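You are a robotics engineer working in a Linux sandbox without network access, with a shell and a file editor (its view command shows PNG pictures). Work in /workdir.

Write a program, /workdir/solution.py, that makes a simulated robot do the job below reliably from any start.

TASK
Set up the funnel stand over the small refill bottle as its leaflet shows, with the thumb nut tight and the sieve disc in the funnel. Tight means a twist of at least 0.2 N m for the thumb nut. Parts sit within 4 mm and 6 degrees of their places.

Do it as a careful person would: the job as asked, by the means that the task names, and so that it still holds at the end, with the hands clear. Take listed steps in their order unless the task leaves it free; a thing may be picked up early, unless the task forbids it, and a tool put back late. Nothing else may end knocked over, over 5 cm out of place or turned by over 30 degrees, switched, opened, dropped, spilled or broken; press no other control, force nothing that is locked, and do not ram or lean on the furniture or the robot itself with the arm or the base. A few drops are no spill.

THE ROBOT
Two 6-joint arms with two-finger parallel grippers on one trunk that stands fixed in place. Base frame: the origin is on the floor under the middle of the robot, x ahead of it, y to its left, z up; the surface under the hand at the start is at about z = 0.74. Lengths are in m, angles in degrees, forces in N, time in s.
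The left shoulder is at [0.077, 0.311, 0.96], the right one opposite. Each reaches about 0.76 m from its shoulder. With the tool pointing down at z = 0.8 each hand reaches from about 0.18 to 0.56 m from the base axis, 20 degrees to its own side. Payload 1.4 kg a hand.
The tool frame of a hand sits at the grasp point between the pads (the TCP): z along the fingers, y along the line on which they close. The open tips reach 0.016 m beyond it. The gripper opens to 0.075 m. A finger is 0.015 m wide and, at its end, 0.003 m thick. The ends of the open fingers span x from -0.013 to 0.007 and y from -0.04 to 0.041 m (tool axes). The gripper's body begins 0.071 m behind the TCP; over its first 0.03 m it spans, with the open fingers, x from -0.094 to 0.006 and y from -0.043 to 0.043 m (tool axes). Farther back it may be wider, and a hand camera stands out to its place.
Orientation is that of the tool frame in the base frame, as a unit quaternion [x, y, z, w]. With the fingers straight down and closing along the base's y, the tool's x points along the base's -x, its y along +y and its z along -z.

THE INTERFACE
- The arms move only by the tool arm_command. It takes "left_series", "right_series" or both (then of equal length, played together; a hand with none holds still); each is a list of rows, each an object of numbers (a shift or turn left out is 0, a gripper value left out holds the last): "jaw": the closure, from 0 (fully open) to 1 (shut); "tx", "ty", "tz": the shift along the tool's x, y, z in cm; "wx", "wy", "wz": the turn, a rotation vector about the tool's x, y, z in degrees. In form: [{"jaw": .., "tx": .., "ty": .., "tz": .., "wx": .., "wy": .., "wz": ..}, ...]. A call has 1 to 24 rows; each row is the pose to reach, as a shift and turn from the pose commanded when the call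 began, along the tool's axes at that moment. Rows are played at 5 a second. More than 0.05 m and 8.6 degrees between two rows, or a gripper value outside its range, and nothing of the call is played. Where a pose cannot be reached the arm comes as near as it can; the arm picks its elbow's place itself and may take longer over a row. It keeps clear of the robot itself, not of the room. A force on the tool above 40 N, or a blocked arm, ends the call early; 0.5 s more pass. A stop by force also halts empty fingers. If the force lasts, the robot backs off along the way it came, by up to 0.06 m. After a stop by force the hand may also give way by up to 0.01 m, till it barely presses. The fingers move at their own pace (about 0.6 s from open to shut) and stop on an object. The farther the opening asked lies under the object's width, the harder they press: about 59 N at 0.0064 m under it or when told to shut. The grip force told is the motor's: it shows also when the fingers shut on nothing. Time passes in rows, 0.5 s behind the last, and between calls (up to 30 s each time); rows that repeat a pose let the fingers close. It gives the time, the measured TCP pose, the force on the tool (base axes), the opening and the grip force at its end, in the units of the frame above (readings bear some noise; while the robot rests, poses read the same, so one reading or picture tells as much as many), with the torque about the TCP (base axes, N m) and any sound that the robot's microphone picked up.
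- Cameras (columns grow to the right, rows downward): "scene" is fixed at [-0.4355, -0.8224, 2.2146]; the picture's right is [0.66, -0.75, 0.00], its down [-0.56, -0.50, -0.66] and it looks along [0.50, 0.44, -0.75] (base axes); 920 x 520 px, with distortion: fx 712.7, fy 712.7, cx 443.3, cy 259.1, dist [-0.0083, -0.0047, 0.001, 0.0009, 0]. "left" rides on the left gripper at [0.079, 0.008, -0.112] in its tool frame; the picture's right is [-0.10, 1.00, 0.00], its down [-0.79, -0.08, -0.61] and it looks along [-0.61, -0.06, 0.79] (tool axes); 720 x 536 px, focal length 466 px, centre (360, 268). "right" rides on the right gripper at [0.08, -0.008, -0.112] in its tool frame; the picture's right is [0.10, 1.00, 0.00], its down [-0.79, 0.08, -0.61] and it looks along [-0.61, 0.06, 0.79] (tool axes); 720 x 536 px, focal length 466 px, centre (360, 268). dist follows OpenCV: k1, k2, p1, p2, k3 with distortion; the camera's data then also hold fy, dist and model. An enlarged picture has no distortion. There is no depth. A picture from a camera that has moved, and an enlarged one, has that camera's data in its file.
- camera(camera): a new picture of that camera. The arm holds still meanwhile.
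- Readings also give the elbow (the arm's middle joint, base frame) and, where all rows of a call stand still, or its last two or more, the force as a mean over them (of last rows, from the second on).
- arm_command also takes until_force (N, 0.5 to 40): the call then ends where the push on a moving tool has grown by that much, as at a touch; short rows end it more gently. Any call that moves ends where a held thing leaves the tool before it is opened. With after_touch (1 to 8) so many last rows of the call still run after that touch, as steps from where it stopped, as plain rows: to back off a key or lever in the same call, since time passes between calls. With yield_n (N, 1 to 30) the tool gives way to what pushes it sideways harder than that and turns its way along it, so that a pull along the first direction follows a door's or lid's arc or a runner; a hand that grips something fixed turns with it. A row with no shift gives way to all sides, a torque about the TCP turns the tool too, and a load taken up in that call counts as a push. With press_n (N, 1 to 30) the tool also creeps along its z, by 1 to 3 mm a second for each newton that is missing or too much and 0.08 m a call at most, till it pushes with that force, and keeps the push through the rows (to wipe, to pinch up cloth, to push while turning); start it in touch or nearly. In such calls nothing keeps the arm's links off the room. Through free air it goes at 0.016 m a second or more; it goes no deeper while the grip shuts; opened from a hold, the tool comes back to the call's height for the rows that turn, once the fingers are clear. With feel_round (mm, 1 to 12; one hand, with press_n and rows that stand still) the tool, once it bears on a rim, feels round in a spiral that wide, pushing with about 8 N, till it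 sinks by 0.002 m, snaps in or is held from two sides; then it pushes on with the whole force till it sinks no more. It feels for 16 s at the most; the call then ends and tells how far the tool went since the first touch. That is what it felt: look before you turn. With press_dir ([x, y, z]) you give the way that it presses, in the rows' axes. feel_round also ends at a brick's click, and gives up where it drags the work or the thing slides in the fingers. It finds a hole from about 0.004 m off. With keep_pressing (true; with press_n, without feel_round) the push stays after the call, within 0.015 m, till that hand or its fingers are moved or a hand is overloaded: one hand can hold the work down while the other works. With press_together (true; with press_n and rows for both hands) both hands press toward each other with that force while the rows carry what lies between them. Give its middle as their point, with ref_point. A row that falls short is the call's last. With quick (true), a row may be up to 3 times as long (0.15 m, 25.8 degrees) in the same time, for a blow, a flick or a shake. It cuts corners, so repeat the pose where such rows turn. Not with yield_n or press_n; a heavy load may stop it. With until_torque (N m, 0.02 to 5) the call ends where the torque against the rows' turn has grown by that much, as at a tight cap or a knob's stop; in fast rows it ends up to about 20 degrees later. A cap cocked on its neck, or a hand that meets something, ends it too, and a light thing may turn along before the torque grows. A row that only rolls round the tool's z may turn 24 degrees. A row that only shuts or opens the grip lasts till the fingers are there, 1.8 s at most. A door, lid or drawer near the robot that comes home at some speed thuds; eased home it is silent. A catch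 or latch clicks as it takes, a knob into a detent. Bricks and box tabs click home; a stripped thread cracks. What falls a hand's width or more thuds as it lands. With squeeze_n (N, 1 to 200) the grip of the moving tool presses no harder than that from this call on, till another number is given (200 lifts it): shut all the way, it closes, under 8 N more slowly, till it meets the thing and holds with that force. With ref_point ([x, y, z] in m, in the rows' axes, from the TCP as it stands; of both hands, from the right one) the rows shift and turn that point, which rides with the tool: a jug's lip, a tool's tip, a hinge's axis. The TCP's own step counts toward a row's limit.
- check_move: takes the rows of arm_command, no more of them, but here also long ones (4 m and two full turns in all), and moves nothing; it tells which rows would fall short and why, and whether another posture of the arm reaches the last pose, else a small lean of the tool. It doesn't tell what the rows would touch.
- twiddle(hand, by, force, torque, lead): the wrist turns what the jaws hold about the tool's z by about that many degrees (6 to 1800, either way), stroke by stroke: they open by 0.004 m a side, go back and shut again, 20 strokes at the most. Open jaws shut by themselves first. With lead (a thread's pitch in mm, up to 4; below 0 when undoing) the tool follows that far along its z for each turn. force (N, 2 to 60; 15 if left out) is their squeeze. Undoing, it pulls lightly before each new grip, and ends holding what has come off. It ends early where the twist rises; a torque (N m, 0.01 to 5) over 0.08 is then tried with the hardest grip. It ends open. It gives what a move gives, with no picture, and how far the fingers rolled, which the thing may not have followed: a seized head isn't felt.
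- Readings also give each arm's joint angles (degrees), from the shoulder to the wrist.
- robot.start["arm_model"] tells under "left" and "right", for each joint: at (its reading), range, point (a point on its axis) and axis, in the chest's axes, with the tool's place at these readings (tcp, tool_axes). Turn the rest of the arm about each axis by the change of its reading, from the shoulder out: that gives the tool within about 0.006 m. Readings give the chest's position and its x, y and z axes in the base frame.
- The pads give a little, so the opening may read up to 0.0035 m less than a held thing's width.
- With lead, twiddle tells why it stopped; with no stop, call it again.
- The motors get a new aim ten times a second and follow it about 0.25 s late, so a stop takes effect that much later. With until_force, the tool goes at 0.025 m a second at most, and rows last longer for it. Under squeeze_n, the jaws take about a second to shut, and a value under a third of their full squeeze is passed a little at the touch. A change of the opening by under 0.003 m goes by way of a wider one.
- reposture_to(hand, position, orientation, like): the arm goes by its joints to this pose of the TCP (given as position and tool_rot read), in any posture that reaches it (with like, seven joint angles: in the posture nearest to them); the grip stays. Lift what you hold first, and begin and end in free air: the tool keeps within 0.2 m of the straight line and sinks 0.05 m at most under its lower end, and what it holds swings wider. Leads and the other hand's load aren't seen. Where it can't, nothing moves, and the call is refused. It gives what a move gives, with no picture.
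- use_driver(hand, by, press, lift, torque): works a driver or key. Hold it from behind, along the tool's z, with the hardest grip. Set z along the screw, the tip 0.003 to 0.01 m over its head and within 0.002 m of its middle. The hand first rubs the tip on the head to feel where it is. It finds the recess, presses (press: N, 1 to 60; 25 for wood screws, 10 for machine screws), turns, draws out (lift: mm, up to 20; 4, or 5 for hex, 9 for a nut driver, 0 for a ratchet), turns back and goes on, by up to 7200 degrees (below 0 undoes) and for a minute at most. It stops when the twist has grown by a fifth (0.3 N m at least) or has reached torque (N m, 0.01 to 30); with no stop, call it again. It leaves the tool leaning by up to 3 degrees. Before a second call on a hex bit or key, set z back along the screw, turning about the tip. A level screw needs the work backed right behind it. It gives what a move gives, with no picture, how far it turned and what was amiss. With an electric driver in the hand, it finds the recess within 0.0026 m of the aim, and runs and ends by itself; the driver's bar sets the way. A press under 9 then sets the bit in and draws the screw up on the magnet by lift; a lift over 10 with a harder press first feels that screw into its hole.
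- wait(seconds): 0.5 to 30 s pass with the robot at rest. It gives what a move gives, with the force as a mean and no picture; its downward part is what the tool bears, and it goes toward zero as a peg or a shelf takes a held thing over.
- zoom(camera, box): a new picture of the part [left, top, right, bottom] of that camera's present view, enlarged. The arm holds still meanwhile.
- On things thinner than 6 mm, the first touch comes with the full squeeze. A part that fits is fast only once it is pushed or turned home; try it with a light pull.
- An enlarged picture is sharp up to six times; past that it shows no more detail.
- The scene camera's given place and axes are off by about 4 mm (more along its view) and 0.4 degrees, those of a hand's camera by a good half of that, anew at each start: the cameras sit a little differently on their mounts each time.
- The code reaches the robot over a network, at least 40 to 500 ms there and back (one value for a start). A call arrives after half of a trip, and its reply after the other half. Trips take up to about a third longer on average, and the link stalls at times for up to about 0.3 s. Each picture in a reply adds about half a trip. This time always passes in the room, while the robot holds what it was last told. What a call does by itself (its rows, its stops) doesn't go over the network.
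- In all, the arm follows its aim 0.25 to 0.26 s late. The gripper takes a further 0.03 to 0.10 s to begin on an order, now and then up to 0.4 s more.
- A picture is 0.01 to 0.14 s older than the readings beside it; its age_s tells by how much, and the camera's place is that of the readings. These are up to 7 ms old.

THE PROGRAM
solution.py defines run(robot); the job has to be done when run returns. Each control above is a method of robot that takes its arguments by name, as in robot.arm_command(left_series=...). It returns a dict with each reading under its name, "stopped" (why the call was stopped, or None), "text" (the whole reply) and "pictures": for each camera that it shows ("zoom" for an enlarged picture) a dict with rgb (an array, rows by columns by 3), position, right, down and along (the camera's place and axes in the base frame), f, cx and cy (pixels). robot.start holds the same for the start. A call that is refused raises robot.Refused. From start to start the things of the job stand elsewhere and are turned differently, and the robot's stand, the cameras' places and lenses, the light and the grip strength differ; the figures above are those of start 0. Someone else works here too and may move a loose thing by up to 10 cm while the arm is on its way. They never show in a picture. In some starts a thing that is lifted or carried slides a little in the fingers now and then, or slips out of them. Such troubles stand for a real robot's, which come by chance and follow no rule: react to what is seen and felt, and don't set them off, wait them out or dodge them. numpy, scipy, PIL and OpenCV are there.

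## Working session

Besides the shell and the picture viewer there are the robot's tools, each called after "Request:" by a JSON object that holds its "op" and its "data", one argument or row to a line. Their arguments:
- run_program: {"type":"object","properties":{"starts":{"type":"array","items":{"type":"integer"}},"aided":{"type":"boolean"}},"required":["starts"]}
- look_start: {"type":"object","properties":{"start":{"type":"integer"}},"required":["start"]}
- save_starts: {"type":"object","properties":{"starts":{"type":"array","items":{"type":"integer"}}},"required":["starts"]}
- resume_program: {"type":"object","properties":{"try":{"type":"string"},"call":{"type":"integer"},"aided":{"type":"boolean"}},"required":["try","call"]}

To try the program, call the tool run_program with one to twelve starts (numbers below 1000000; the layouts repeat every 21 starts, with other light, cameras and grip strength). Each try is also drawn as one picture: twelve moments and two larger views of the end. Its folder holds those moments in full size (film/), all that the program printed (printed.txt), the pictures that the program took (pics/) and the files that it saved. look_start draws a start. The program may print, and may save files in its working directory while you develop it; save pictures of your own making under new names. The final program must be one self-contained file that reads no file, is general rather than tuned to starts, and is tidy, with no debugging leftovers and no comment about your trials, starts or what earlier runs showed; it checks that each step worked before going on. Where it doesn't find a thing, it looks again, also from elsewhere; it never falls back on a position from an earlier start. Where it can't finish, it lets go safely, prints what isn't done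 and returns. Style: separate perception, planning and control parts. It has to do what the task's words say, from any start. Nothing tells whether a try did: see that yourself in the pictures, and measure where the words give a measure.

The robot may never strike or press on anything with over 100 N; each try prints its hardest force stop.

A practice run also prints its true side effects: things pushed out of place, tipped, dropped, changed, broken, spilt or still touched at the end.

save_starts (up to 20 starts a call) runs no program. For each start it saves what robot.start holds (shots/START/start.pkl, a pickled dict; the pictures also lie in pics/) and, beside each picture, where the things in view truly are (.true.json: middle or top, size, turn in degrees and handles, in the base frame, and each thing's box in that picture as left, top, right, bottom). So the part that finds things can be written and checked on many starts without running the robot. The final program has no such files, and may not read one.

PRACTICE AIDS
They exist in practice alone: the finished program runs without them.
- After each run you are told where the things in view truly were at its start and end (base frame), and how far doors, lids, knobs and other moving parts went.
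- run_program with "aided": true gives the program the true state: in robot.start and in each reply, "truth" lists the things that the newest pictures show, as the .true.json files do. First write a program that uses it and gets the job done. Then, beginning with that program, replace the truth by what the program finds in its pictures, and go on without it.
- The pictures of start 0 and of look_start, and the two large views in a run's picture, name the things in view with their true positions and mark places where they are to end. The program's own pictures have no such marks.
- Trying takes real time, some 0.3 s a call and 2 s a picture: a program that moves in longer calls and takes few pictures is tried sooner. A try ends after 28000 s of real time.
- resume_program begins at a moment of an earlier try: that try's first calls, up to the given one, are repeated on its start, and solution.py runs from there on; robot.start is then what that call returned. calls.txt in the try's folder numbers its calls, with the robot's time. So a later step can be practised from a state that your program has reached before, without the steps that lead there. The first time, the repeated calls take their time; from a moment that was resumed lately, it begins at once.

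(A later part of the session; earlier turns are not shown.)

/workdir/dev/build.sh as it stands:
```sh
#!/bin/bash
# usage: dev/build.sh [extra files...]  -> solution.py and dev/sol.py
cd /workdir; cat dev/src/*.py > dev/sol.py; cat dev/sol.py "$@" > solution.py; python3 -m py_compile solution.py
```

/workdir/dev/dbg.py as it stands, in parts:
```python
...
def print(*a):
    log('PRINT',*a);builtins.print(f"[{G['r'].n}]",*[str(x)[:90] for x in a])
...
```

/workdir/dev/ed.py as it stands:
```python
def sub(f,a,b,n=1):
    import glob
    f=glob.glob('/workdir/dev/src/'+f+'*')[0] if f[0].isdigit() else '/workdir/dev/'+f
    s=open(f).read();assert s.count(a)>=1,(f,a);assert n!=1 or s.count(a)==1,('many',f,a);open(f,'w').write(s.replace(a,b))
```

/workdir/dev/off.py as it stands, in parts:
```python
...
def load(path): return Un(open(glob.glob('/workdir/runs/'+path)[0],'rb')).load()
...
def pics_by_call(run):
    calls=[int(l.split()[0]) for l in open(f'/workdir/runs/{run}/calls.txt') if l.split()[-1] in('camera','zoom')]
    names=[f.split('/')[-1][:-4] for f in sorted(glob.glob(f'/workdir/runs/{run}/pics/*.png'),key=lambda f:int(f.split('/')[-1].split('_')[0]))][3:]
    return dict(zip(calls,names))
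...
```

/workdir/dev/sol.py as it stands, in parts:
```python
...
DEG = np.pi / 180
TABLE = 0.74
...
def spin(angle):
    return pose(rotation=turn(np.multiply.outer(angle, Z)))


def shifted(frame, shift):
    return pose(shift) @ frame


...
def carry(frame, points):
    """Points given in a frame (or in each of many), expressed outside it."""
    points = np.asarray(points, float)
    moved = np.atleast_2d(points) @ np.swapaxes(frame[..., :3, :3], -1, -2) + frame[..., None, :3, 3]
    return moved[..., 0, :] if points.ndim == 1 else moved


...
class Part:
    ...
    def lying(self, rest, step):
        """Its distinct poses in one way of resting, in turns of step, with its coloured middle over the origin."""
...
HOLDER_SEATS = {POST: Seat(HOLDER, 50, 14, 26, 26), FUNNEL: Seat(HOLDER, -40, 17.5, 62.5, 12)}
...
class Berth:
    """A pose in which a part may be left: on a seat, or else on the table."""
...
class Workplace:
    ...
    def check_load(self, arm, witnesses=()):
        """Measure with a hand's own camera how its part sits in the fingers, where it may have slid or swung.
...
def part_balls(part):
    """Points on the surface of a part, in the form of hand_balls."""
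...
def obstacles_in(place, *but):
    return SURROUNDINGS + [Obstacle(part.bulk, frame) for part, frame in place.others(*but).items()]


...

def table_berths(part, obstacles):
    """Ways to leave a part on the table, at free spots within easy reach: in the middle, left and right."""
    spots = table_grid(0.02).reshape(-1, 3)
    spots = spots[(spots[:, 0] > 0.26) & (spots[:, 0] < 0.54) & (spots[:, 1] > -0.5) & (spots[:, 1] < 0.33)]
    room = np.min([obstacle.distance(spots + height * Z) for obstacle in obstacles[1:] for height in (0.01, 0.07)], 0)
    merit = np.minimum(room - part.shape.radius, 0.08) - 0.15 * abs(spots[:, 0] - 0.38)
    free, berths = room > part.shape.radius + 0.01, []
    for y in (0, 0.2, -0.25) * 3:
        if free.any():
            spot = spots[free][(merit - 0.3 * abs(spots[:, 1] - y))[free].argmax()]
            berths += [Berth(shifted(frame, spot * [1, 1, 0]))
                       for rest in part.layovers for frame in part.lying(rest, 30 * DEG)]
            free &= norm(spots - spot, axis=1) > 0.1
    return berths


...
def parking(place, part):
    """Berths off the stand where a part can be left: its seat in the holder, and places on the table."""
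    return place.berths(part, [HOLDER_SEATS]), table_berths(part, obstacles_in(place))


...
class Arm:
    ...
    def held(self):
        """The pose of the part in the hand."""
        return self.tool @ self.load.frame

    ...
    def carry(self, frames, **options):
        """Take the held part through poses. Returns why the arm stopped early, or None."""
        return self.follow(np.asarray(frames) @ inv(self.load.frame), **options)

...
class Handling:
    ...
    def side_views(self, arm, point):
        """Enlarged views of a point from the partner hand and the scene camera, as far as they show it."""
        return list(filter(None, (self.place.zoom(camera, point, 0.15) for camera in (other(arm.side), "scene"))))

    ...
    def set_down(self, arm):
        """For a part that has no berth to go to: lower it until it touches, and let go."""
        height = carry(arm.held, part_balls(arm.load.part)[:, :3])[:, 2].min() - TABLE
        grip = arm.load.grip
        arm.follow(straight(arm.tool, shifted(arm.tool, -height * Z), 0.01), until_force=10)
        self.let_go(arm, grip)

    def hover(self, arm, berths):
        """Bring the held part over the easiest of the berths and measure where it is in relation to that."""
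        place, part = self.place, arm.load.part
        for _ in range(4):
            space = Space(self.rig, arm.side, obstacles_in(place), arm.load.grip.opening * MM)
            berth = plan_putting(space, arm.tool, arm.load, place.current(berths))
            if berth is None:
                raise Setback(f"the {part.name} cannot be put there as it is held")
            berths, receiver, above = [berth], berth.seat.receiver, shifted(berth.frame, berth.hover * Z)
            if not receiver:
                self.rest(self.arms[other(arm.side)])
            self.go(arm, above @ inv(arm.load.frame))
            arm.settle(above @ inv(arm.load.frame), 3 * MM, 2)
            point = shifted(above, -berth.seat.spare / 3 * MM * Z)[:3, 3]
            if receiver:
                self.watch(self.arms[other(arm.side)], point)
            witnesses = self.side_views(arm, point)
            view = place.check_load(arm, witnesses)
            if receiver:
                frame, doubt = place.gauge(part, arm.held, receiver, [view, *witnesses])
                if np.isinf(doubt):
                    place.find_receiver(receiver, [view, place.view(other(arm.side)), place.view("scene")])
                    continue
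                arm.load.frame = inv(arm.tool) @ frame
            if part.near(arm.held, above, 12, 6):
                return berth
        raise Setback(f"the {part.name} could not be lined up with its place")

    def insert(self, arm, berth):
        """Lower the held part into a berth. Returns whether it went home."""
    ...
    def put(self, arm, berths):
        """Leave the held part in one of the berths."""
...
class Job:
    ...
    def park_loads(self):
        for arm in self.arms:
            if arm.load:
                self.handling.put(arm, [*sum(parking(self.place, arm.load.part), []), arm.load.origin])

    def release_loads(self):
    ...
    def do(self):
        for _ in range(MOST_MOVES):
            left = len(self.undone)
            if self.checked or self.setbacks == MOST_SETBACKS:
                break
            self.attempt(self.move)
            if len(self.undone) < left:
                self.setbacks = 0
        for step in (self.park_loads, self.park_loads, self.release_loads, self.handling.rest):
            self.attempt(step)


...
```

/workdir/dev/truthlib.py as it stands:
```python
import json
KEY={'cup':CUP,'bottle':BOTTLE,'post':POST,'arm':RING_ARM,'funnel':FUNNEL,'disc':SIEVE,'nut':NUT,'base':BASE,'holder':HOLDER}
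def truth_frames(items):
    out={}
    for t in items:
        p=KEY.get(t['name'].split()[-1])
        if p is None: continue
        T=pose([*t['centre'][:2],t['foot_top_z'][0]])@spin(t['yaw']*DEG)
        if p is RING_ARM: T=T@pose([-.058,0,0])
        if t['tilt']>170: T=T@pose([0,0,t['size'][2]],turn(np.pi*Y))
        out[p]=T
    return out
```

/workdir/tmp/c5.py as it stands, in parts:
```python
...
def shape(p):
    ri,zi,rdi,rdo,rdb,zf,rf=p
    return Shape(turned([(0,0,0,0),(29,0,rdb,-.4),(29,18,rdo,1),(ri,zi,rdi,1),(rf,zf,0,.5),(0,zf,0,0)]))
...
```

```bash
cd /workdir; cat dev/src/50_*; cat dev/src/60_*; cat dev/src/65_*
```

```text
# ======================================================================================
# Planning: free space and routes
# ======================================================================================

def rod(start, end, radius_mm):
    return Obstacle([drum(radius_mm, -radius_mm, norm(end - start) / MM + radius_mm)], along(start, end))


SURROUNDINGS = [
    Obstacle([brick(2000, 2000, 0, TABLE / MM)]),
    Obstacle([brick(*PLATFORM), drum(90, 0, 790), drum(60, 860, 1600, -40)]),
    *(Obstacle([drum(75, 860, 1020)], pose(shoulder(side) * [1, 1, 0])) for side in SIDES),
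    Obstacle([brick(2000, 500, 0, 2000)], pose([0, 1.08, 0])),
    Obstacle([brick(2000, 500, 0, 2000)], pose([0, -1.26, 0])),
]
# Where the tallest things may stand, for as long as they have not been found.
UNEXPLORED = [Obstacle([brick(1000, 1000, 0, 945, 1170), brick(500, 1000, 0, 1010, 1060)])]
RESTING_JOINTS = {side: np.array([25 * sign, -12, 98, 72, 0, 0]) * DEG for side, sign in SIDES.items()}
# Stops near the ends of a route: so far up, back toward the shoulder, and ahead of the robot.
DETOURS = np.array([(40, 0, 0), (90, 10, 0), (160, 40, 0), (70, 70, 0), (250, 80, 0), (0, 0, 40), (40, 0, 60)]) * MM


def outward(side, frame):
    """The level direction from a shoulder to a pose."""
    return unit((frame[:3, 3] - shoulder(side)) * [1, 1, 0])


def hand_balls(width, shut=None):
    """Balls that cover the hand, perhaps also as it shuts to a width: centre, radius, and the comfortable gap."""
    balls = []
    for z, back, thick in ((16, -6, 3), (8, -11, 3.5), (-2, -18, 5), (-16, -27, 7), (-33, -45, 15), (-48, -94, 30)):
        xs = np.linspace(back, 7, 2 + (7 - back) // 22)
        for x, y, sign in itertools.product(xs, ((shut or width) / MM / 2, width / MM / 2 + thick), (1, -1)):
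            balls.append([x, sign * y, z, 0, 1 + (16 - z) / 10])
    balls += [[x, y, -75, 17, 10] for x in (-80, -56, -32, -8) for y in (-36, -12, 12, 36)]
    balls += [[-44, 0, z, 38, 15] for z in (-110, -145, -180)]
    balls += [[86, 0, -124, 21, 12], [50, 0, -125, 13, 12], [15, 0, -125, 13, 12]]
    return np.array(balls) * MM


def part_balls(part):
    """Points on the surface of a part, in the form of hand_balls."""
    points = []
    for x, bottom, top, half_x, half_y, corner in part.bulk:
        rim = np.array([[1, 1], [1, 0], [1, -1], [0, -1], [-1, -1], [-1, 0], [-1, 1], [0, 1]], float)
        rim = (unit(rim) if corner else rim) * [half_x, half_y] + [x, 0]
        points += [[*xy, z, 0, 3] for xy in rim for z in np.linspace(bottom, top, 2 + int(top - bottom) // 40)]
    return np.array(points) * MM


def effort(joints, others):
    """About how far the arm sweeps between postures, in metres."""
    return norm((joints - others) * [0.45, 0.45, 0.35, 0.2, 0.2, 0.12], axis=-1)


class Space:
    """The room that one arm has, with its fingers this far open and perhaps a part in them."""

    def __init__(self, rig, side, obstacles, width=OPEN, load=None, shut=None):
        self.rig, self.side, self.obstacles = rig, side, obstacles
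        balls = hand_balls(width, shut)
        if load:
            held = part_balls(load.part)
            balls = np.vstack([balls, np.c_[carry(load.frame, held[:, :3]), held[:, 3:]]])
        self.centres = balls[:, :3]
        self.radii = np.r_[balls[:, 3], 0.048, np.full(9, 0.045)]
        self.comfort = np.r_[balls[:, 4], np.full(10, 0.02)]

    def gaps(self, joints):
        """The distance of each ball of the arm from the nearest obstacle."""
        points, axes, tool = self.rig.links(self.side, joints)
        shares = np.linspace(0, 1, 7)[:, None]
        arm = [points[..., 4:5, :] + 0.07 * axes[..., 4:5, :], (points[..., 3:4, :] + points[..., 4:5, :]) / 2,
               points[..., 2:3, :] * shares + points[..., 3:4, :] * (1 - shares),
               0.75 * points[..., 2:3, :] + 0.25 * points[..., 1:2, :]]
        centres = np.concatenate([carry(tool, self.centres), *arm], -2)
        return np.min([obstacle.distance(centres) for obstacle in self.obstacles], 0) - self.radii

    def strain(self, tools):
        """How tight each pose is for joints and room: 0 is easy, infinite is not possible."""
        joints = self.rig.joints(self.side, tools).reshape(-1, 6)
        margin, strain = joint_margin(joints), np.full(len(joints), np.inf)
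        able = margin > 1.5 * DEG
        if able.any():
            room = (self.gaps(joints[able]) / self.comfort).min(-1)
            strain[able] = np.where(room > 0, 3 * np.maximum(1 - room, 0) ** 2, np.inf)
            strain[able] += 2 * np.maximum(1 - margin[able] / (18 * DEG), 0) ** 2
            strain[able] += np.clip((STEADY_ELBOW - joints[able, 2]) / (10 * DEG), 0, 1.4) ** 2
        return strain.reshape(tools.shape[:-2])

    def route(self, start, goal, wanted=0.025):
        """Tool poses that lead from start to goal, well clear of everything; None if there are none."""
        rng = np.random.default_rng(0)
        stops = [start, goal] + [shifted(end, up * Z - back * outward(self.side, end) + ahead * X)
                                 for end in (start, goal) for up, back, ahead in DETOURS]
        for _ in range(24):
            between = nudged(start, gap(goal, start) * rng.uniform())
            between[:3, 3] = [*(between[:2, 3] + rng.normal([-0.05, 0], 0.08)), rng.uniform(0.9, 1.2)]
            stops.append(between)
        stops = np.array(stops)
        joints = self.rig.joints(self.side, stops)
        if joint_margin(joints[1]) < 0:
            return None
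        near_ends = self.gaps(joints[:2]) - 0.002

        def clear(postures):
            travel = norm(self.rig.links(self.side, postures)[2][:, None, :3, 3] - stops[:2, :3, 3], axis=-1)
            needed = np.minimum(wanted, (near_ends.min(-1) + 0.25 * travel).min(-1))
            return self.gaps(postures).min(-1) > needed

        usable = clear(joints) & (joint_margin(joints) > 3 * DEG)
        lengths = effort(joints[:, None], joints)
        between = [i for i in np.flatnonzero(usable) if i > 1]
        options = [(0, *via, 1) for count in range(3) for via in itertools.permutations(between, count)]
        options.sort(key=lambda way: lengths[way[:-1], way[1:]].sum() + 0.05 * len(way))
        legs = {}
        for way in options:
            for a, b in zip(way, way[1:]):
                if (a, b) not in legs:
                    postures = np.linspace(joints[a], joints[b], 2 + int(lengths[a, b] / 0.02))[1:]
                    legs[a, b] = postures if clear(postures).all() else None
                if legs[a, b] is None:
                    break
            else:
                postures = np.vstack([np.vstack([legs[leg], legs[leg][-1]]) for leg in zip(way, way[1:])])
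                return self.rig.links(self.side, postures)[2]
        return None


HAND_BULK = [brick(10, 42, -15, 16, -3), brick(30, 55, -45, -15, -22), brick(52, 70, -90, -45, -44),
             drum(34, -205, -90, -44), brick(60, 20, -142, -108, 42)]


def arm_obstacles(rig, side, tool):
    points, axes, _ = rig.links(side, rig.joints(side, tool))
    return [Obstacle(HAND_BULK, tool, 0.01), rod(points[1], points[2], 55), rod(points[2], points[3], 55),
            rod(points[3], points[4], 50), rod(points[4], points[4] + 0.06 * axes[4], 55)]


def obstacles_in(place, *but):
    return SURROUNDINGS + [Obstacle(part.bulk, frame) for part, frame in place.others(*but).items()]


# ======================================================================================
# Control: moving an arm to true poses
# ======================================================================================

@dataclass
class Load:
    part: Part
    grip: Grip
    frame: np.ndarray       # the part's pose in the tool's frame
    origin: Berth           # where it was taken


class Arm:
    """One arm. Rows count from the last commanded pose, so that is tracked, as is its lead over the tool."""

    def __init__(self, robot, rig, side):
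        self.robot, self.rig, self.side = robot, rig, side
        self.note(robot.start)
        self.command, self.lead = self.reading, np.zeros(6)
        self.load, self.shut = None, False

    def note(self, reply):
        side = self.side
        self.reading = read_tool(reply, side)
        self.width, self.torque = reply[side + "_grip_width"], np.array(reply[side + "_wrist_torque"])

    @property
    def tool(self):
        return self.rig.true_tool(self.side, self.reading)

    @property
    def held(self):
        """The pose of the part in the hand."""
        return self.tool @ self.load.frame

    def commands_for(self, tools, push):
        """Commands for true poses, allowing for friction; push is a force for the held part's foot to exert."""
        joints = self.rig.joints(self.side, np.asarray(tools))
        moves = np.diff(joints, axis=0, prepend=joints_for(self.side, self.reading)[None]) / (0.15 * DEG)
        drags = list(itertools.accumulate(moves, lambda drag, move: np.clip(drag + move, -1, 1), initial=0))
        offsets = FRICTION * drags[1:]
        if push is not None:
            points, axes, reading = chain(self.side, joints)
            foot = (reading @ self.load.frame)[:, None, :3, 3]
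            offsets += dot(np.cross(axes, foot - points), np.reshape(push, (-1, 1, 3))) / STIFFNESS
        return [nudged(reading, self.lead) for reading in chain(self.side, joints + offsets)[2]]

    def rows(self, commands):
        steps = (gap(inv(self.command) @ command, pose()) for command in commands)
        return [dict(zip(("tx", "ty", "tz", "wx", "wy", "wz"), np.r_[step[:3] * 100, step[3:] / DEG].tolist()))
                for step in steps]

    def send(self, commands, width=None, **options):
        """Play up to 24 commanded poses. Returns why the arm stopped early, or None."""
        rows = self.rows(commands)
        if width is not None:
            rows[0]["jaw"], self.shut = float(np.clip(1 - width / OPEN, 0, 1)), width == 0
        try:
            reply = self.robot.arm_command(**{self.side + "_series": rows}, **options)
        except self.robot.Refused as refusal:
            raise Setback(f"the {self.side} arm refused a move ({refusal})")
        self.note(reply)
        stopped = reply["stopped"] or ("out of reach" if "out of reach" in reply["text"] else None)
        self.command = self.reading if stopped else commands[-1]
        slipped = "left the tool" in str(stopped)
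        if self.load and self.shut and (slipped or self.width < 0.4 * self.load.grip.width * MM):
            name, self.load = self.load.part.name, None
            raise Setback(f"the {name} is no longer in the fingers")
        return stopped

    def follow(self, tools, width=None, push=None, **options):
        """Go through true poses. Returns why the arm stopped early, or None."""
        commands, last = [], self.command
        for command in self.commands_for(tools, push):
            commands.extend(straight(last, command, 0.04, 8.4 * DEG))
            last = command
        for first in range(0, len(commands), 24):
            stopped = self.send(commands[first:first + 24], width, **options)
            if stopped:
                return stopped
        return None

    def miss(self, goal):
        """From the tool to a goal, measured at the foot of what it holds."""
        held = self.load.frame if self.load else pose()
        return gap(goal @ held, self.tool @ held)

    def learn(self, goal, gain=0.6):
        """Add to the command's lead what the tool, in free air, is off its goal."""
        limit = np.r_[[0.025] * 3, [3 * DEG] * 3]
        self.lead = np.clip(self.lead + gain * gap(goal, self.tool), -limit, limit)

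    def travel(self, tools, width=None):
        """Go through free air. An arm that is held up backs off along its way."""
        way = np.array([self.tool, *tools])
        stopped = self.follow(tools, width)
        miss = gap(tools[-1], self.tool)
        if stopped or norm(miss[:3]) > 0.025 or norm(miss[3:]) > 4 * DEG:
            if not stopped:
                reached = norm(way[:, :3, 3] - self.tool[:3, 3], axis=1).argmin()
                self.follow(way[max(reached - 3, 0):][::-1])
            self.command, self.lead = self.reading, np.zeros(6)
            raise Blocked(f"the {self.side} arm did not get through ({stopped or 'it fell short'})")
        self.learn(tools[-1])

    def line(self, goal, step=0.015):
        self.travel(straight(self.tool, goal, step))

    def settle(self, goal, within=1.2 * MM, tries=5):
        """Work against sag and friction until the tool is at its goal."""
        for _ in range(tries):
            if norm(self.miss(goal)[:3]) < within:
                break
            self.travel([goal])

    def carry(self, frames, **options):
        """Take the held part through poses. Returns why the arm stopped early, or None."""
        return self.follow(np.asarray(frames) @ inv(self.load.frame), **options)

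    def take(self, part, grip, origin):
        """Note that the fingers have shut on a part, which centres it between them."""
        frame = inv(self.tool) @ origin.frame
        self.load = Load(part, grip, shifted(frame, -Y * carry(frame, np.array(grip.point) * MM)[1]), origin)

    def grip(self, width, squeeze=200):
        return self.send([self.command] * 3, width, squeeze_n=squeeze)


# ======================================================================================
# Control: seating a held part. The arm is soft and feels no small forces, so contact shows by position.
# ======================================================================================

SNUG, TIGHT = 0.25, 0.5     # N m as read; the joints' friction is in it, so it is well over what is asked for
THREAD_START, PITCH = 7, 1  # mm: how far over its seat the nut meets the thread, and how far it sinks in a turn


def height_over(arm, frame):
    return gap(arm.held, frame)[2] / MM


def descend(arm, frame, heights):
    """Lower the held part to heights in mm over a pose, making up for sag on the way."""
    for height in heights:
        arm.line(shifted(frame, height * MM * Z) @ inv(arm.load.frame), 0.006)


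def sink(arm, frame, floor, slack):
    """Let the held part down to floor mm over a pose, in small circles that widen where it catches.

    Returns whether it got there, or to within slack mm of it.
    """
    catches = 0
    while catches < 5:
        height, rows = height_over(arm, frame), np.arange(1, 21 if catches else 11)
        heights = np.maximum(height - 1.5 * rows, max(floor - 1, height - (2 if catches else 15)))
        radii = (0.8 + min(1.2 * catches, 3.6) if catches else 0.6) * np.sqrt(np.sin(np.pi * rows / len(rows)).clip(0))
        offsets = np.c_[radii * np.cos(1.3 * rows), radii * np.sin(1.3 * rows), heights] * MM
        if arm.carry(shifted(frame, offsets), push=-1.0 * Z if catches else None):
            return False
        left = height_over(arm, frame) - floor
        catches = catches + 1 if height - floor - left < 1 else 0
        if left < 1 or (left < slack and catches > 1):
            return True
    return False


def enter_by_corner(arm, mouth, corner):
    """Start the sharp-edged post into a square hole: low corner first, over into the hole's corner, then upright."""
    descend(arm, tilted_in(mouth, corner, 10, 3, 0), [16, 12, 8, 5, 2])
    arm.carry([tilted_in(mouth, corner, 10, 3, height) for height in (0, -1, -2, -2, -2)],
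              push=np.outer([0.2, 0.4, 0.6, 0.8, 1], -Z))
    arm.carry([tilted_in(mouth, corner, 10, inset, -2) for inset in (2, 1, 0, 0, -0.3, 0, -0.3, 0)],
              push=np.outer([0, 0, 0, 0.25, 0.5, 0.8, 0.8, 0.8], corner) - Z)
    arm.carry([tilted_in(mouth, corner, tilt, 0, 0.4 * tilt - 6) for tilt in (9, 8, 7, 6, 5, 4, 3, 2, 1, 0, 0)],
              push=0.5 * corner - 1.2 * Z)


def twist(arm, point, angle):
    """Turn what the hand holds about an upright axis, a degree at a time, until it has followed by an angle."""
    start = arm.tool
    for step in np.arange(1, 16) * np.sign(angle) * DEG:
        arm.follow([pivoted(start, point, step * Z)] * 2)
        if gap(arm.tool, start)[5] / angle > 1 or abs(arm.torque[2]) > 2 * TIGHT:
            return


class Screwing:
    """Turns the held nut down its stud, in strokes between two angles about its seat.

    The hand's camera measures each new grip, since fingers that reach too low would drag the ring arm round.
    """

    def __init__(self, arm, place, seat, first, last):
        self.arm, self.place, self.axis, self.first, self.last = arm, place, seat, first, last
        self.grip, frame = arm.load.grip, arm.load.frame
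        self.hold = inv(shifted(frame, self.grip.depth * MM * Z - carry(frame, np.array(self.grip.point) * MM)))
        self.measure()

    @property
    def angle(self):
        return gap(self.arm.tool @ inv(self.hold), self.axis)[5]

    def measure(self):
        self.place.check_load(self.arm)
        self.axis = pose(self.arm.held[:3, 3], self.axis[:3, :3])
        self.taken = inv(self.axis @ spin(self.angle)) @ self.arm.tool

    def arc(self, end, step):
        """The nut's poses from the present angle to another."""
        return self.axis @ spin(np.linspace(self.angle, end, int(abs(end - self.angle) / step) + 2)[1:])

    def run_down(self):
        """A brisk stroke. Returns whether the nut has met resistance."""
        return bool(self.arm.follow(self.arc(self.last, 7 * DEG) @ self.taken, push=-1.0 * Z, until_torque=SNUG))

    def tighten(self):
        """A stroke in small steps, with the twist read after each. Returns whether the nut is tight."""
        for tool in self.arc(self.last, 5 * DEG) @ self.taken:
            self.arm.follow([tool] * 2, push=-1.0 * Z)
            if self.arm.torque[2] > TIGHT:
                return True
        return False

    def regrip(self):
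        """Let go of the nut, swing back and take it again; lower, if the fingers miss it."""
        arm = self.arm
        arm.follow([arm.tool])
        arm.load = None
        for _ in range(3):
            arm.grip(0.042)
            nuts = self.arc(self.first, 8 * DEG)
            arm.follow(nuts @ self.hold)
            arm.settle(nuts[-1] @ self.hold, 1.5 * MM, 3)
            arm.grip(0)
            if self.grip.fits(arm.width):
                arm.take(NUT, self.grip, Berth(nuts[-1]))
                return self.measure()
            self.axis = shifted(self.axis, -2 * MM * Z)
        raise Setback("the fingers keep missing the thumb nut")

    def drive(self):
        """Returns whether the nut came tight. That must show in two grips, since a finger might have met something."""
        proofs = 0
        for _ in range(int((THREAD_START / PITCH + 4) * 2 * np.pi / (self.first - self.last))):
            proofs = proofs + 1 if (proofs or self.run_down()) and self.tighten() else 0
            if proofs == 2:
                return True
            self.regrip()
        return False
```

```bash
cd /workdir; cat tmp/r1.py; echo ------; cat tmp/r2.py; echo ------; cat dev/dbg.py; echo -----; cat dev/faults.py; cat tmp/fa.py; cat runs/042_start210/printed.txt; cat runs/042_start208/printed.txt
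```

```text
import sys;sys.path.insert(0,'/workdir/dev')
from off import *
class Fake:
    def __init__(s,n): s.start=pickle.load(open(f'/workdir/shots/{n}/start.pkl','rb'))
def setup(run,n,survey):
    h=Handling(Fake(n));m=pics_by_call(run);pl=h.place
    def view(c,width=0.0):
        cam=m[c].split('_')[1];p=pic(run,m[c])
        if cam in SIDES:
            a=h.arms[cam];a.reading=camera_frame(p)@inv(h.rig.mounts[cam]);a.width=width
        return pl.picture(cam,p)
    def rest():
        for a in h.arms.values(): a.reading=chain(a.side,RESTING_JOINTS[a.side])[2]
    cs=[c for c in m if c<=survey];vs=[]
    for c in cs: rest();vs.append(view(c))
    pl.sight_base(*vs[:9])
    for v in vs[9:]: pl.sight_base(v)
    vs=[pl.corrected(v) for v in vs]
    for p in pl.missing: pl.find(p,vs)
    rest();h.unexplored=[]
    return h,view,rest
if __name__=='__main__':
    h,view,rest=setup('042_start210',210,46);pl=h.place
    for p in(CUP,BOTTLE): del pl.loose[p];pl.mounted.append(p)
    print({p.name:(T[:3,3]*1e3).round().tolist() for p,T in pl.things.items()})
    _,t=plan_step(pl,POST,0);print(t.side,t.grip,t.cost,np.arcsin(-(t.start@t.hold)[2,0])/DEG)
    for c in(118,120): pl.examine(POST,view(c,0.046))
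    a=h.arms['left'];fr=POST.nearest(pl.loose[POST],t.start)
    a.reading=chain('left',h.rig.joints('left',fr@t.hold))[2];a.take(POST,t.grip,replace(pl.whereabouts(POST),frame=fr));del pl.loose[POST];ims=[]
    for c,w in((128,.0145),(130,.0145),(132,.009)):
        v=view(c,w);pl.view=lambda s:v;old=a.load.frame;pl.check_load(a)
        print(c,'tool',a.tool[:3,3]*1e3,joints_for('left',a.reading)/DEG,'held',a.held[:3,3]*1e3,angle_between(a.held[:3,2],Z)/DEG,gap(a.load.frame,old)*U,'over',height_over(a,fr));ims.append(overlay(v,[(POST.shape,a.held)]))
    mosaic(ims,3,(600,446),'/workdir/tmp/a.png');del pl.view
    class Pk(pickle.Pickler):
        def persistent_id(s,o):
            if isinstance(o,Part): return 'P'+o.name
            if isinstance(o,Fake): return 'R'
    Pk(open('/workdir/runs/042_start210/job132.pkl','wb')).dump((h,{}))
------
import sys;sys.path.insert(0,'/workdir/dev')
from off import *
run='042_start210';h,_=load(run+'/job132.pkl');pl=h.place;a=h.arms['left'];m=pics_by_call(run);f0=a.load.frame.copy()
def feas():
    sp=Space(h.rig,'left',obstacles_in(pl),a.load.grip.opening*MM);hb,tb=parking(pl,POST)
    return [round(float(handling_strain(sp,POST,b,inv(a.load.frame)[None]@pose(-0.005*Z)).min()),1) for b in(pl.berths(POST,[STAND_SEATS]),hb,tb,[a.load.origin])]
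print('as before',feas())
for d in(10,20,25,30):
    a.load.frame=inv(a.tool)@shifted(a.tool@f0,-d*MM*Z);print(d,feas())
ims=[];_fit=sol.fit
def fit2(*x,**k):
    f=_fit(*x,**k);print('   ',gap(f.frame,a.tool@f0)*U,'%.2f %.2f %.0f'%(f.score,f.share,f.evidence));return f
sol.fit=fit2
for w in(.007,.0085,.010):
    a.load.frame=f0;a.width=w;v=pl.picture('left',pic(run,m[132]));pl.view=lambda s:v;pl.check_load(a);print(w,gap(a.held,a.tool@f0)*U,feas());ims.append(overlay(v,[(POST.shape,a.held)]))
mosaic(ims,3,(600,446),'/workdir/tmp/a.png')
------


# ---------------------------------------------------------------- development only
import pickle,time,json,os,traceback,builtins
np.set_printoptions(precision=1,suppress=True,linewidth=220)
U=np.array([1e3,1e3,1e3,1/DEG,1/DEG,1/DEG]);G={}
def log(*a):
    with open('log.txt','a') as f: builtins.print(f"[{G['r'].n} {G['r'].t:.0f}s]",*a,file=f)
def print(*a):
    log('PRINT',*a);builtins.print(f"[{G['r'].n}]",*[str(x)[:90] for x in a])
T0,CAP=time.time(),3600
class Capped(BaseException): pass
class Spy:
    def __init__(s,robot): s.r=robot;s.start=robot.start;s.Refused=robot.Refused;s.n=0;s.t=0;s.last=robot.start;s.truth={};s.seen={}
    def __getattr__(s,k):
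        def f(**kw):
            if time.time()-T0>CAP or s.n>1100: raise Capped()
            r=getattr(s.r,k)(**kw);s.n+=1;s.last=r;s.t=r.get('time',s.t)
            for t in r.get('truth',[]):
                key=t['name'].split()[-1];old=s.truth.get(key);s.truth[key]=t;s.seen[key]=s.n
                held=[a.load.part.name.split()[-1] for a in G['h'].arms.values() if a.load] if 'h' in G else []
                if old and key not in held and key not in G.get('busy',()) and norm(np.subtract(old['centre'],t['centre']))>.003: log('   MOVED',key,old['centre'],'->',t['centre'],'tilt',t['tilt'],'yaw',old['yaw'],t['yaw'])
            if k=='arm_command':
                sd='left' if 'left_series' in kw else 'right';rows=kw[sd+'_series']
                with open('raw.txt','a') as f: builtins.print(s.n,sd,len(rows),{a:round(b,2) for a,b in rows[-1].items()},{a:b for a,b in kw.items() if 'series' not in a},r[sd+'_position'],r[sd+'_joint angles'],r[sd+'_ft_force'],r[sd+'_wrist_torque'],[l for l in r['text'].split('\n') if not l.startswith(('left_','right_','chest','time'))],file=f)
            odd=[l for l in r['text'].split('\n') if l.strip() and not l.startswith(('left_','right_','chest','time')) and 'allow a turn' not in l]
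            if odd and k in('arm_command','wait'): log('   TEXT',[o[:150] for o in odd])
            return r
        return f
    def tr(s,p):
        n=p.name.split()[-1];t=s.truth.get(n);return f"T{'' if s.seen.get(n,0)>s.n-4 else '(old)'}:{t['centre']} y{t['yaw']} t{t['tilt']}" if t else ''
NPIC=[0]
def draw(view,items,tag='',screens=()):
    im=np.ascontiguousarray(view.rgb[:,:,::-1])
    for (sh,T),col in zip(items,[(0,255,0),(255,0,255),(255,255,0),(0,255,255)]*5):
        for p in Outline(sh,T,view,[s for s in list(screens)+items if s[0] is not sh]).pixels: cv2.circle(im,(int(p[0]*8),int(p[1]*8)),7,col,-1,cv2.LINE_AA,3)
    NPIC[0]+=1;cv2.putText(im,f'{NPIC[0]} {tag}',(3,18),0,0.6,(0,0,255),2);cv2.imwrite(f'd{NPIC[0]:03d}.jpg',im);return f'd{NPIC[0]}'
FITS=[];_fit=fit
def fit(shape,guess,view,*a,**k):
    f=_fit(shape,guess,view,*a,**k);FITS.append((shape,view,f));del FITS[:-40];return f
def wrap(owner,name,before=None,after=None):
    old=owner[name] if isinstance(owner,dict) else getattr(owner,name)
    def new(*a,**k):
        st=before(*a) if before else None;r=old(*a,**k)
        try:
            if after: after(st,r,*a)
        except Exception: log('DBGERR',traceback.format_exc()[-300:])
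        return r
    owner.__setitem__(name,new) if isinstance(owner,dict) else setattr(owner,name,new)
def sf(f): return f'{f.score:.2f}/{f.share:.2f}'
def rel(p,T,ref):
    e=gap(p.nearest(T,ref),ref);R=ref[:3,:3];return np.r_[R.T@e[:3],R.T@e[3:]]*U
def a_exam(old,r,w,p,v):
    T=w.loose.get(p);fs=[f for sh,_,f in FITS[-2-p.reversible:]];G['busy']=G.get('busy',())
    log(' examine',p.name,*map(sf,fs),'NONE' if T is None else ('at',(T[:3,3]*1e3).round().tolist(),'tilt',round(angle_between(T[:3,2],Z)/DEG),'d',(gap(p.nearest(T,old),old)*U).round(1).tolist()),G['r'].tr(p),draw(v,[(p.shape,fs[0].frame if T is None else T)],'exam '+p.name,w.screens()))
wrap(Workplace,'examine',lambda w,p,v:w.loose.get(p),a_exam)
def a_rev(old,r,w,v,*a):
    for p,T in old.items():
        if p not in w.loose: log('  review LOST',p.name,draw(v,[(p.shape,T)],'lost',w.screens()))
        elif not p.near(w.loose[p],T,8,6): log('  review moved',p.name,gap(p.nearest(w.loose[p],T),T)*U,G['r'].tr(p),draw(v,[(p.shape,w.loose[p])],'moved',w.screens()))
wrap(Workplace,'review',lambda w,*a:dict(w.loose),a_rev)
def b_load(w,a,*x): FITS.clear();return a.load.frame
def a_load(old,v,w,a,*x): (G.get('screw') and FITS[-1][2].score>.7) or log(' load',' '.join(('|' if u is v else '')+'%.0f'%(f.score*100) for _,u,f in FITS),gap(a.load.frame,old)*U,'w',round(a.width*1e3,1),draw(v,[(a.load.part.shape,a.held)],'load'))
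wrap(Workplace,'check_load',b_load,a_load)
def a_gauge(_,r,w,p,exp,rec,views,*a):
    for (_,v,an),(_,_,f) in zip(FITS[::2],FITS[1::2]):
        home=w.things[rec];drift=rec.nearest(an.frame,home)@inv(home)
        log('    ',v.camera,sf(an),sf(f),rel(p,inv(drift)@f.frame,exp),draw(v,[(p.shape,f.frame),(rec.shape,an.frame)],v.camera+' '+p.name))
    log(' gauge',p.name,rel(p,r[0],exp),'sd %.1f'%(r[1]*1e3),G['r'].tr(p))
wrap(Workplace,'gauge',lambda *a:FITS.clear(),a_gauge)
def a_find(old,r,w,p,views,*a):
    if len(views)>5 and not os.path.exists('views.pkl'):
        with open('views.pkl','wb') as f: Pk(f).dump((w.rig,[{k:x for k,x in vars(v).items() if k not in('soft','screens')} for v in views],G['r'].truth))
    if len(views)>1 and G['r'].n>60:
        with open(f"find_{G.get('mv')}_{p.name.split()[-1]}.pkl",'wb') as f: Pk(f).dump((w.rig,[{k:x for k,x in vars(v).items() if k not in('soft','screens')} for v in views],G['r'].truth,w.others(p)))
    if len(views)>1: log('  find',p.name,len(views),r and (w.loose[p][:3,3]*1e3).round(),r and round(angle_between(w.loose[p][:3,2],Z)/DEG),G['r'].tr(p))
wrap(Workplace,'find',None,a_find)
wrap(Workplace,'sight_base',None,lambda _,r,w,*v:log('  base',[x.camera for x in v],r,sf(FITS[-1][2]) if FITS else '',None if w.rig.base is None else (w.rig.base[:3,3]*1e3).round()))
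def b_take(h,p,t):
    G['part']=p.name.split()[-1];log('TAKE',p.name,t.side,p.grips.index(t.grip),'lean',round(np.arcsin(-(t.start@t.hold)[2,0])/DEG),'cost %.1f'%t.cost,'->',t.berth.seat.receiver.name if t.berth.seat.receiver else (t.berth.frame[:3,3].round(2),round(angle_between(t.berth.frame[:3,2],Z)/DEG)))
wrap(Handling,'move',b_take)
def a_carry(_,r,a,frames,**k):
    if 'berth' in G and a.load: log('     carry',len(frames),rel(a.load.part,a.held,G['berth'].frame),'M %.2f'%a.torque[2],'w %.1f'%(a.width*1e3),r or '')
wrap(Arm,'carry',None,a_carry)
wrap(globals(),'descend',None,lambda _,r,a,f,hs:log('     descended',rel(a.load.part,a.held,shifted(f,hs[-1]*MM*Z)),'lead',a.lead*U))
wrap(Handling,'insert',lambda h,a,b:G.update(berth=b),lambda _,r,*a:log(' insert',r))
wrap(Screwing,'drive',lambda s:G.update(screw=1) or log(' screw',round(s.first/DEG),round(s.last/DEG)),lambda _,r,*a:G.pop('screw') and log(' screwed',r))
def a_stroke(nm):
    def f(a0,r,s):
        t=G['r'].truth
        log('     ',nm,r,round((a0-s.angle)/DEG),'axis',(s.axis[:3,3]*1e3).round(1),'hand',rel(NUT,s.arm.tool@inv(s.taken),s.axis)[:3],'grip',((s.taken[:3,3]-s.hold[:3,3])*1e3).round(1),'M %.2f'%s.arm.torque[2],'w %.1f'%(s.arm.width*1e3),*(['N',t['nut']['centre'][2],t['nut']['yaw'],'A',t['arm']['yaw'],t['arm']['tilt'],'P',t['post']['yaw']] if 'nut' in t else []))
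    return f
for nm in('run_down','tighten'): wrap(Screwing,nm,lambda s:s.angle,a_stroke(nm))
wrap(Handling,'ring_pose',None,lambda _,r,h:log(' ring',gap(r,h.place.things[RING_ARM])*U,G['r'].tr(RING_ARM),G['r'].tr(POST)))
wrap(Handling,'align_ring',lambda h:G.update(part='arm'))
wrap(globals(),'twist',lambda a,p,an:a.tool,lambda t,r,a,p,an:log(' twist',round(an/DEG,1),gap(a.tool,t)*U,'M',a.torque[2],G['r'].tr(RING_ARM),G['r'].tr(POST),G['r'].tr(NUT)))
wrap(Workplace,'audit',lambda w,v:(FITS.clear(),list(w.mounted))[1],lambda m,r,w,v:log(' audit',len(v),[p.name for p in r],[p.name for p in m if p not in w.mounted],[sf(f) for _,_,f in FITS][:21]))
wrap(globals(),'agreeing',None,lambda _,r,p,g,pr,s:len(r)<len(s) and log('     dropped',[i for i,x in enumerate(s) if not any(x is y for y in r)],'of',len(s)))
JOINTS=[]
wrap(Arm,'send',lambda a,c,*x,**k:[a.reading,a.command,*c],lambda c,r,a,*x,**k:JOINTS.append((G['r'].n,a.side,bool(a.load),r,np.array(c),a.reading)))
def b_attempt(job,step):
    def traced():
        try: step()
        except Setback: raise
        except Exception as e: log(traceback.format_exc()[-900:]);print('BUG',repr(e)[:100]);raise Capped()
    return traced
_attempt=Job.attempt;Job.attempt=lambda job,step:_attempt(job,b_attempt(job,step))
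def b_grip(a,w,*x):
    if w==0 and not a.load: G['pre']=a.tool;G['busy']=[G['part'],'arm' if G['part']=='nut' else '']
def a_grip(_,r,a,w,*x):
    if w==0 and not a.load and not G.get('screw'): log(' grip w %.1f'%(a.width*1e3),'miss',G.get('miss'),'shift',gap(a.tool,G['pre'])*U)
wrap(Arm,'grip',b_grip,a_grip)
wrap(Arm,'settle',None,lambda _,r,a,goal,*x:G.update(miss=(goal[:3,:3].T@-a.miss(goal)[:3]*1e3).round(1)))
PARTS={p.name:p for p in THINGS}
class Pk(pickle.Pickler):
    def persistent_id(s,o):
        if isinstance(o,Part): return 'P'+o.name
        if isinstance(o,Spy): return 'R'
        if isinstance(o,type) and globals().get(o.__name__) is o and o.__module__==Part.__module__: return 'C'+o.__name__
def save(job):
    cams=job.place.cameras;job.place.cameras=None
    with open(f"job{G['r'].n}.pkl",'wb') as f: Pk(f).dump((job.handling,{k:v for k,v in vars(job).items() if k not in('handling','place','arms')}))
    job.place.cameras=cams
def load(robot,path):
    class Un(pickle.Unpickler):
        def persistent_load(s,k): return robot if k=='R' else PARTS[k[1:]] if k[0]=='P' else globals()[k[1:]]
    return Un(open(path,'rb')).load()
def b_move(job):
    G['h']=job.handling;G['busy']=();G['mv']=G['r'].n;log('MOVE cpu %.0f'%time.process_time());save(job)
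wrap(Job,'move',b_move)
_run=run
def run(robot):
    G['r']=Spy(robot)
    try: _run(G['r'])
    except Capped: print('CAPPED')
    except Exception: print(traceback.format_exc()[-700:])
    pickle.dump(JOINTS,open('joints.pkl','wb'));log('cwd',os.getcwd())
    builtins.print('calls',G['r'].n,'time %.0f'%G['r'].t,'cpu %.0f'%time.process_time())
-----


# ---------------------------------------------------------------- development only: forced drops
START=int(os.getcwd().split('start')[-1]) if 'start' in os.getcwd() else 0
FRNG=np.random.default_rng(START+SEED);DROPS=list(DROP_PARTS(START))
def b_put(h,arm,berths):
    part=arm.load.part
    if part in DROPS and berths[0].seat.receiver not in(None,HOLDER):
        DROPS.remove(part);b=plan_putting(Space(h.rig,arm.side,obstacles_in(h.place),arm.load.grip.opening*MM),arm.tool,arm.load,berths)
        route=b and h.space(arm).route(arm.tool,shifted(b.frame,b.hover*Z)@inv(arm.load.frame),.015)
        if route is None: return
        route=route[:max(1,int(len(route)*FRNG.uniform(.1,.9)))]
        route[-1]=pivoted(route[-1],route[-1][:3,3],FRNG.normal(size=3)*DROP_TILT*DEG);arm.follow(route)
        log('FAULT drop',part.name,(arm.held[:3,3]*1e3).round(),round(angle_between(arm.held[:3,2],Z)/DEG))
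        arm.robot.arm_command(**{arm.side+'_series':[{'jaw':0}]*4});arm.grip(0)
wrap(Handling,'put',b_put)
def b_stop(job):
    if STOP_AFTER in job.place.mounted: print('STOP');raise Capped()
wrap(Job,'move',b_stop)

DROP_PARTS=lambda s:[(NUT,NUT),(POST,NUT),(NUT,NUT),(POST,NUT),(BOTTLE,NUT),(RING_ARM,NUT)][s%6]
DROP_TILT,STOP_AFTER,SEED=5,NUT,1
Setback: the post cannot be put there as it is held.
Setback: the post cannot be put there as it is held.
Setback: the post cannot be put there as it is held.
Setback: the post cannot be put there as it is held.
Setback: the post cannot be put there as it is held.
Setback: the post cannot be put there as it is held.
Setback: the post cannot be put there as it is held.
Setback: the post cannot be put there as it is held.
Setback: the post cannot be put there as it is held.
Setback: the post cannot be put there as it is held.
Setback: the post cannot be put there as it is held.
Setback: the post cannot be put there as it is held.
Setback: the post cannot be put there as it is held.
Setback: the post cannot be put there as it is held.
Setback: the post cannot be put there as it is held.
Setback: the post cannot be put there as it is held.
Not in place: post, ring arm, thumb nut, funnel, sieve disc.
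Setback: there is no free way for the right arm.
Setback: there is no free way for the right arm.
The funnel stand is set up.
```

```bash
cd /workdir; cat > tmp/e1.py <<'EOF'
import sys;sys.path.insert(0,'/workdir/dev')
from ed import sub
sub('55','''def table_berths(part, obstacles):
    """Ways to leave a part on the table, at free spots within easy reach: in the middle, left and right."""
''','''def table_berths(part, obstacles, frames):
    """Berths for a part in each of these poses, at free spots within easy reach: in the middle, left and right."""
''')
sub('55','''            berths += [Berth(shifted(frame, spot * [1, 1, 0]))
                       for rest in part.layovers for frame in part.lying(rest, 30 * DEG)]
''','''            berths += [Berth(shifted(frame, spot * [1, 1, 0])) for frame in frames]
''')
sub('55','''    return place.berths(part, [HOLDER_SEATS]), table_berths(part, obstacles_in(place))
''','''    frames = np.concatenate([part.lying(rest, 30 * DEG) for rest in part.layovers])
    return place.berths(part, [HOLDER_SEATS]), table_berths(part, obstacles_in(place), frames)


def refuges(place, arm):
    """Lists of berths for the part in a hand, from the safest to those where it may topple: upright, and as held."""
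    part = arm.load.part
    holder, table = parking(place, part)
    yield [*holder, *table, arm.load.origin]
    yield table
    yield table_berths(part, obstacles_in(place), part.lying((0, 0), 30 * DEG))
    points = carry(arm.held, part_balls(part)[:, :3])
    frame = shifted(arm.held, -np.r_[points[:, :2].mean(0), points[:, 2].min() - TABLE])
    yield table_berths(part, obstacles_in(place), spin(np.arange(0, 360, 30) * DEG) @ frame)
''')
sub('70','''    def hover(self, arm, berths):
''','''    def park(self, arm):
        """Leave the part in a hand off the stand, in the safest way that works. Its hold is measured anew for each."""
        for berths in refuges(self.place, arm):
            try:
                self.place.check_load(arm, self.side_views(arm, carry(arm.held, arm.load.part.shape.middle)))
                return self.put(arm, berths)
            except Setback:
                if not arm.load:
                    raise
        self.set_down(arm)

    def hover(self, arm, berths):
''')
sub('80','''                self.handling.put(arm, [*sum(parking(self.place, arm.load.part), []), arm.load.origin])
''','''                self.handling.park(arm)
''')
sub('80','''(self.park_loads, self.park_loads, self.release_loads, self.handling.rest)''','''(self.park_loads, self.release_loads, self.handling.rest)''')
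EOF
python3 tmp/e1.py; grep -n "table_berths" dev/src/*; dev/build.sh; cat dev/off.py; sed -n 1,400p runs/042_start208/calls.txt | cut -c1-110 | sed -n 140,200p
```

```text
dev/src/55_transfers.py:49:def table_berths(part, obstacles, frames):
dev/src/55_transfers.py:145:    return place.berths(part, [HOLDER_SEATS]), table_berths(part, obstacles_in(place), frames)
dev/src/55_transfers.py:154:    yield table_berths(part, obstacles_in(place), part.lying((0, 0), 30 * DEG))
dev/src/55_transfers.py:157:    yield table_berths(part, obstacles_in(place), spin(np.arange(0, 360, 30) * DEG) @ frame)
import sys,glob,pickle,json,time
sys.path.insert(0,'/workdir/dev')
from sol import *
import sol
from vis import *
exec(open('/workdir/dev/truthlib.py').read())
np.set_printoptions(precision=1,suppress=True,linewidth=200)
U=np.array([1e3,1e3,1e3,1/DEG,1/DEG,1/DEG]);PARTS={p.name:p for p in THINGS}
class Un(pickle.Unpickler):
    def persistent_load(s,k): return None if k=='R' else PARTS[k[1:]] if k[0]=='P' else getattr(sol,k[1:])
def load(path): return Un(open(glob.glob('/workdir/runs/'+path)[0],'rb')).load()
def pic(run,name):
    d=json.load(open(f'/workdir/runs/{run}/pics/{name}.json'));d['rgb']=cv2.imread(f'/workdir/runs/{run}/pics/{name}.png')[:,:,::-1].copy();return d
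def pics_by_call(run):
    calls=[int(l.split()[0]) for l in open(f'/workdir/runs/{run}/calls.txt') if l.split()[-1] in('camera','zoom')]
    names=[f.split('/')[-1][:-4] for f in sorted(glob.glob(f'/workdir/runs/{run}/pics/*.png'),key=lambda f:int(f.split('/')[-1].split('_')[0]))][3:]
    return dict(zip(calls,names))
def overlay(view,items,screens=()):
    im=np.ascontiguousarray(view.rgb[:,:,::-1])
    for (sh,T),col in zip(items,[(0,255,0),(255,0,255),(255,255,0),(0,255,255)]*5):
        for p in Outline(sh,T,view,list(screens)).pixels: cv2.circle(im,(int(p[0]*8),int(p[1]*8)),7,col,-1,cv2.LINE_AA,3)
    return im
140 326.7 s arm_command
141 329.3 s arm_command
142 332.1 s arm_command
143 334.7 s arm_command
144 335.5 s arm_command
145 336.9 s arm_command
146 338.4 s arm_command
147 338.4 s camera
148 338.6 s zoom
149 338.8 s zoom
150 350.8 s arm_command
151 354.4 s arm_command
152 359.9 s arm_command
153 364.5 s arm_command
154 364.7 s camera
155 366.2 s arm_command
156 366.3 s camera
157 367.7 s arm_command
158 368.9 s arm_command
159 369.9 s arm_command
160 370.8 s arm_command
161 371.6 s arm_command
162 372.4 s arm_command
163 373.2 s arm_command
164 374.6 s arm_command
165 375.7 s arm_command
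166 375.8 s camera
167 378.4 s arm_command
168 378.4 s zoom
169 378.6 s camera
170 380.0 s arm_command
171 380.8 s arm_command
172 381.6 s arm_command
173 382.4 s arm_command
174 383.3 s arm_command
175 385.9 s arm_command
176 388.6 s arm_command
177 393.2 s arm_command
178 395.8 s arm_command
179 400.4 s arm_command
180 401.2 s arm_command
181 403.0 s arm_command
182 404.6 s arm_command
183 404.7 s camera
184 412.6 s arm_command
185 412.7 s camera
186 414.3 s arm_command
187 414.4 s camera
188 415.9 s arm_command
189 417.2 s arm_command
190 418.1 s arm_command
191 419.5 s arm_command
192 420.5 s arm_command
193 420.6 s camera
194 423.0 s arm_command
195 423.1 s zoom
196 423.2 s camera
197 424.7 s arm_command
198 425.7 s arm_command
199 426.6 s arm_command
200 427.4 s arm_command
```

```bash
cd /workdir; cat > tmp/r3.py <<'EOF'
import sys;sys.path.insert(0,'/workdir/tmp')
from r1 import *
run='042_start208';m=pics_by_call(run);print({k:v for k,v in m.items() if k<60})
EOF
python3 tmp/r3.py; python3 -c "
import json;d=json.load(open('/workdir/layouts.json'));print(type(d)); print(d['19'] if isinstance(d,dict) else d[19])" | cut -c1-1500
```

```text
{4: '006_scene', 6: '008_left', 9: '012_left', 14: '019_right', 16: '021_right', 18: '024_right', 21: '028_right', 23: '030_right', 25: '033_right', 27: '035_right', 30: '039_right', 33: '043_right', 37: '049_right', 41: '055_left', 44: '059_left', 47: '063_left', 50: '067_left', 55: '074_right', 57: '076_right'}
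<class 'dict'>
{'cup': {'name': 'drip cup', 'centre': [0.406, 0.113, 0.749], 'size': [0.058, 0.058, 0.018], 'yaw': -76.0, 'tilt': 0, 'foot_top_z': [0.74, 0.758]}, 'bottle': {'name': 'small refill bottle', 'centre': [0.364, -0.181, 0.802], 'size': [0.05, 0.05, 0.125], 'yaw': -175.0, 'tilt': 0, 'foot_top_z': [0.74, 0.865], 'box': [606, 148, 720, 280]}, 'post': {'name': 'square post', 'centre': [0.539, 0.119, 0.849], 'size': [0.016, 0.016, 0.19], 'yaw': -107.0, 'tilt': 0, 'foot_top_z': [0.754, 0.944]}, 'arm': {'name': 'ring arm', 'centre': [0.285, 0.169, 0.746], 'size': [0.142, 0.068, 0.012], 'yaw': 127.0, 'tilt': 0, 'foot_top_z': [0.74, 0.752]}, 'funnel': {'name': 'small orange funnel', 'centre': [0.391, 0.249, 0.779], 'size': [0.058, 0.058, 0.079], 'yaw': -50.0, 'tilt': 0, 'foot_top_z': [0.74, 0.819]}, 'disc': {'name': 'sieve disc', 'centre': [0.527, -0.363, 0.755], 'size': [0.05, 0.05, 0.03], 'yaw': 111.0, 'tilt': 0, 'foot_top_z': [0.74, 0.77], 'box': [367, 290, 417, 332]}, 'nut': {'name': 'thumb nut', 'centre': [0.234, -0.074, 0.747], 'size': [0.027, 0.027, 0.014], 'yaw': -88.0, 'tilt': 0, 'foot_top_z': [0.74, 0.754]}, 'holder': {'name': 'funnel holder', 'centre': [0.553, 0.167, 0.78], 'size': [0.17, 0.08, 0.08], 'yaw': -107.0, 'tilt': 0, 'foot_top_z': [0.74, 0.82]}, 'base': {'name': 'funnel stand base', 'centre': [0.47, -0.05, 0.774], 'size': [0.19, 0.11, 0.068], 'yaw': -90.0, 'tilt': 0, 'foot_top_z': [0.74, 0.808], 'box': [601, 235, 720, 332]}}
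```

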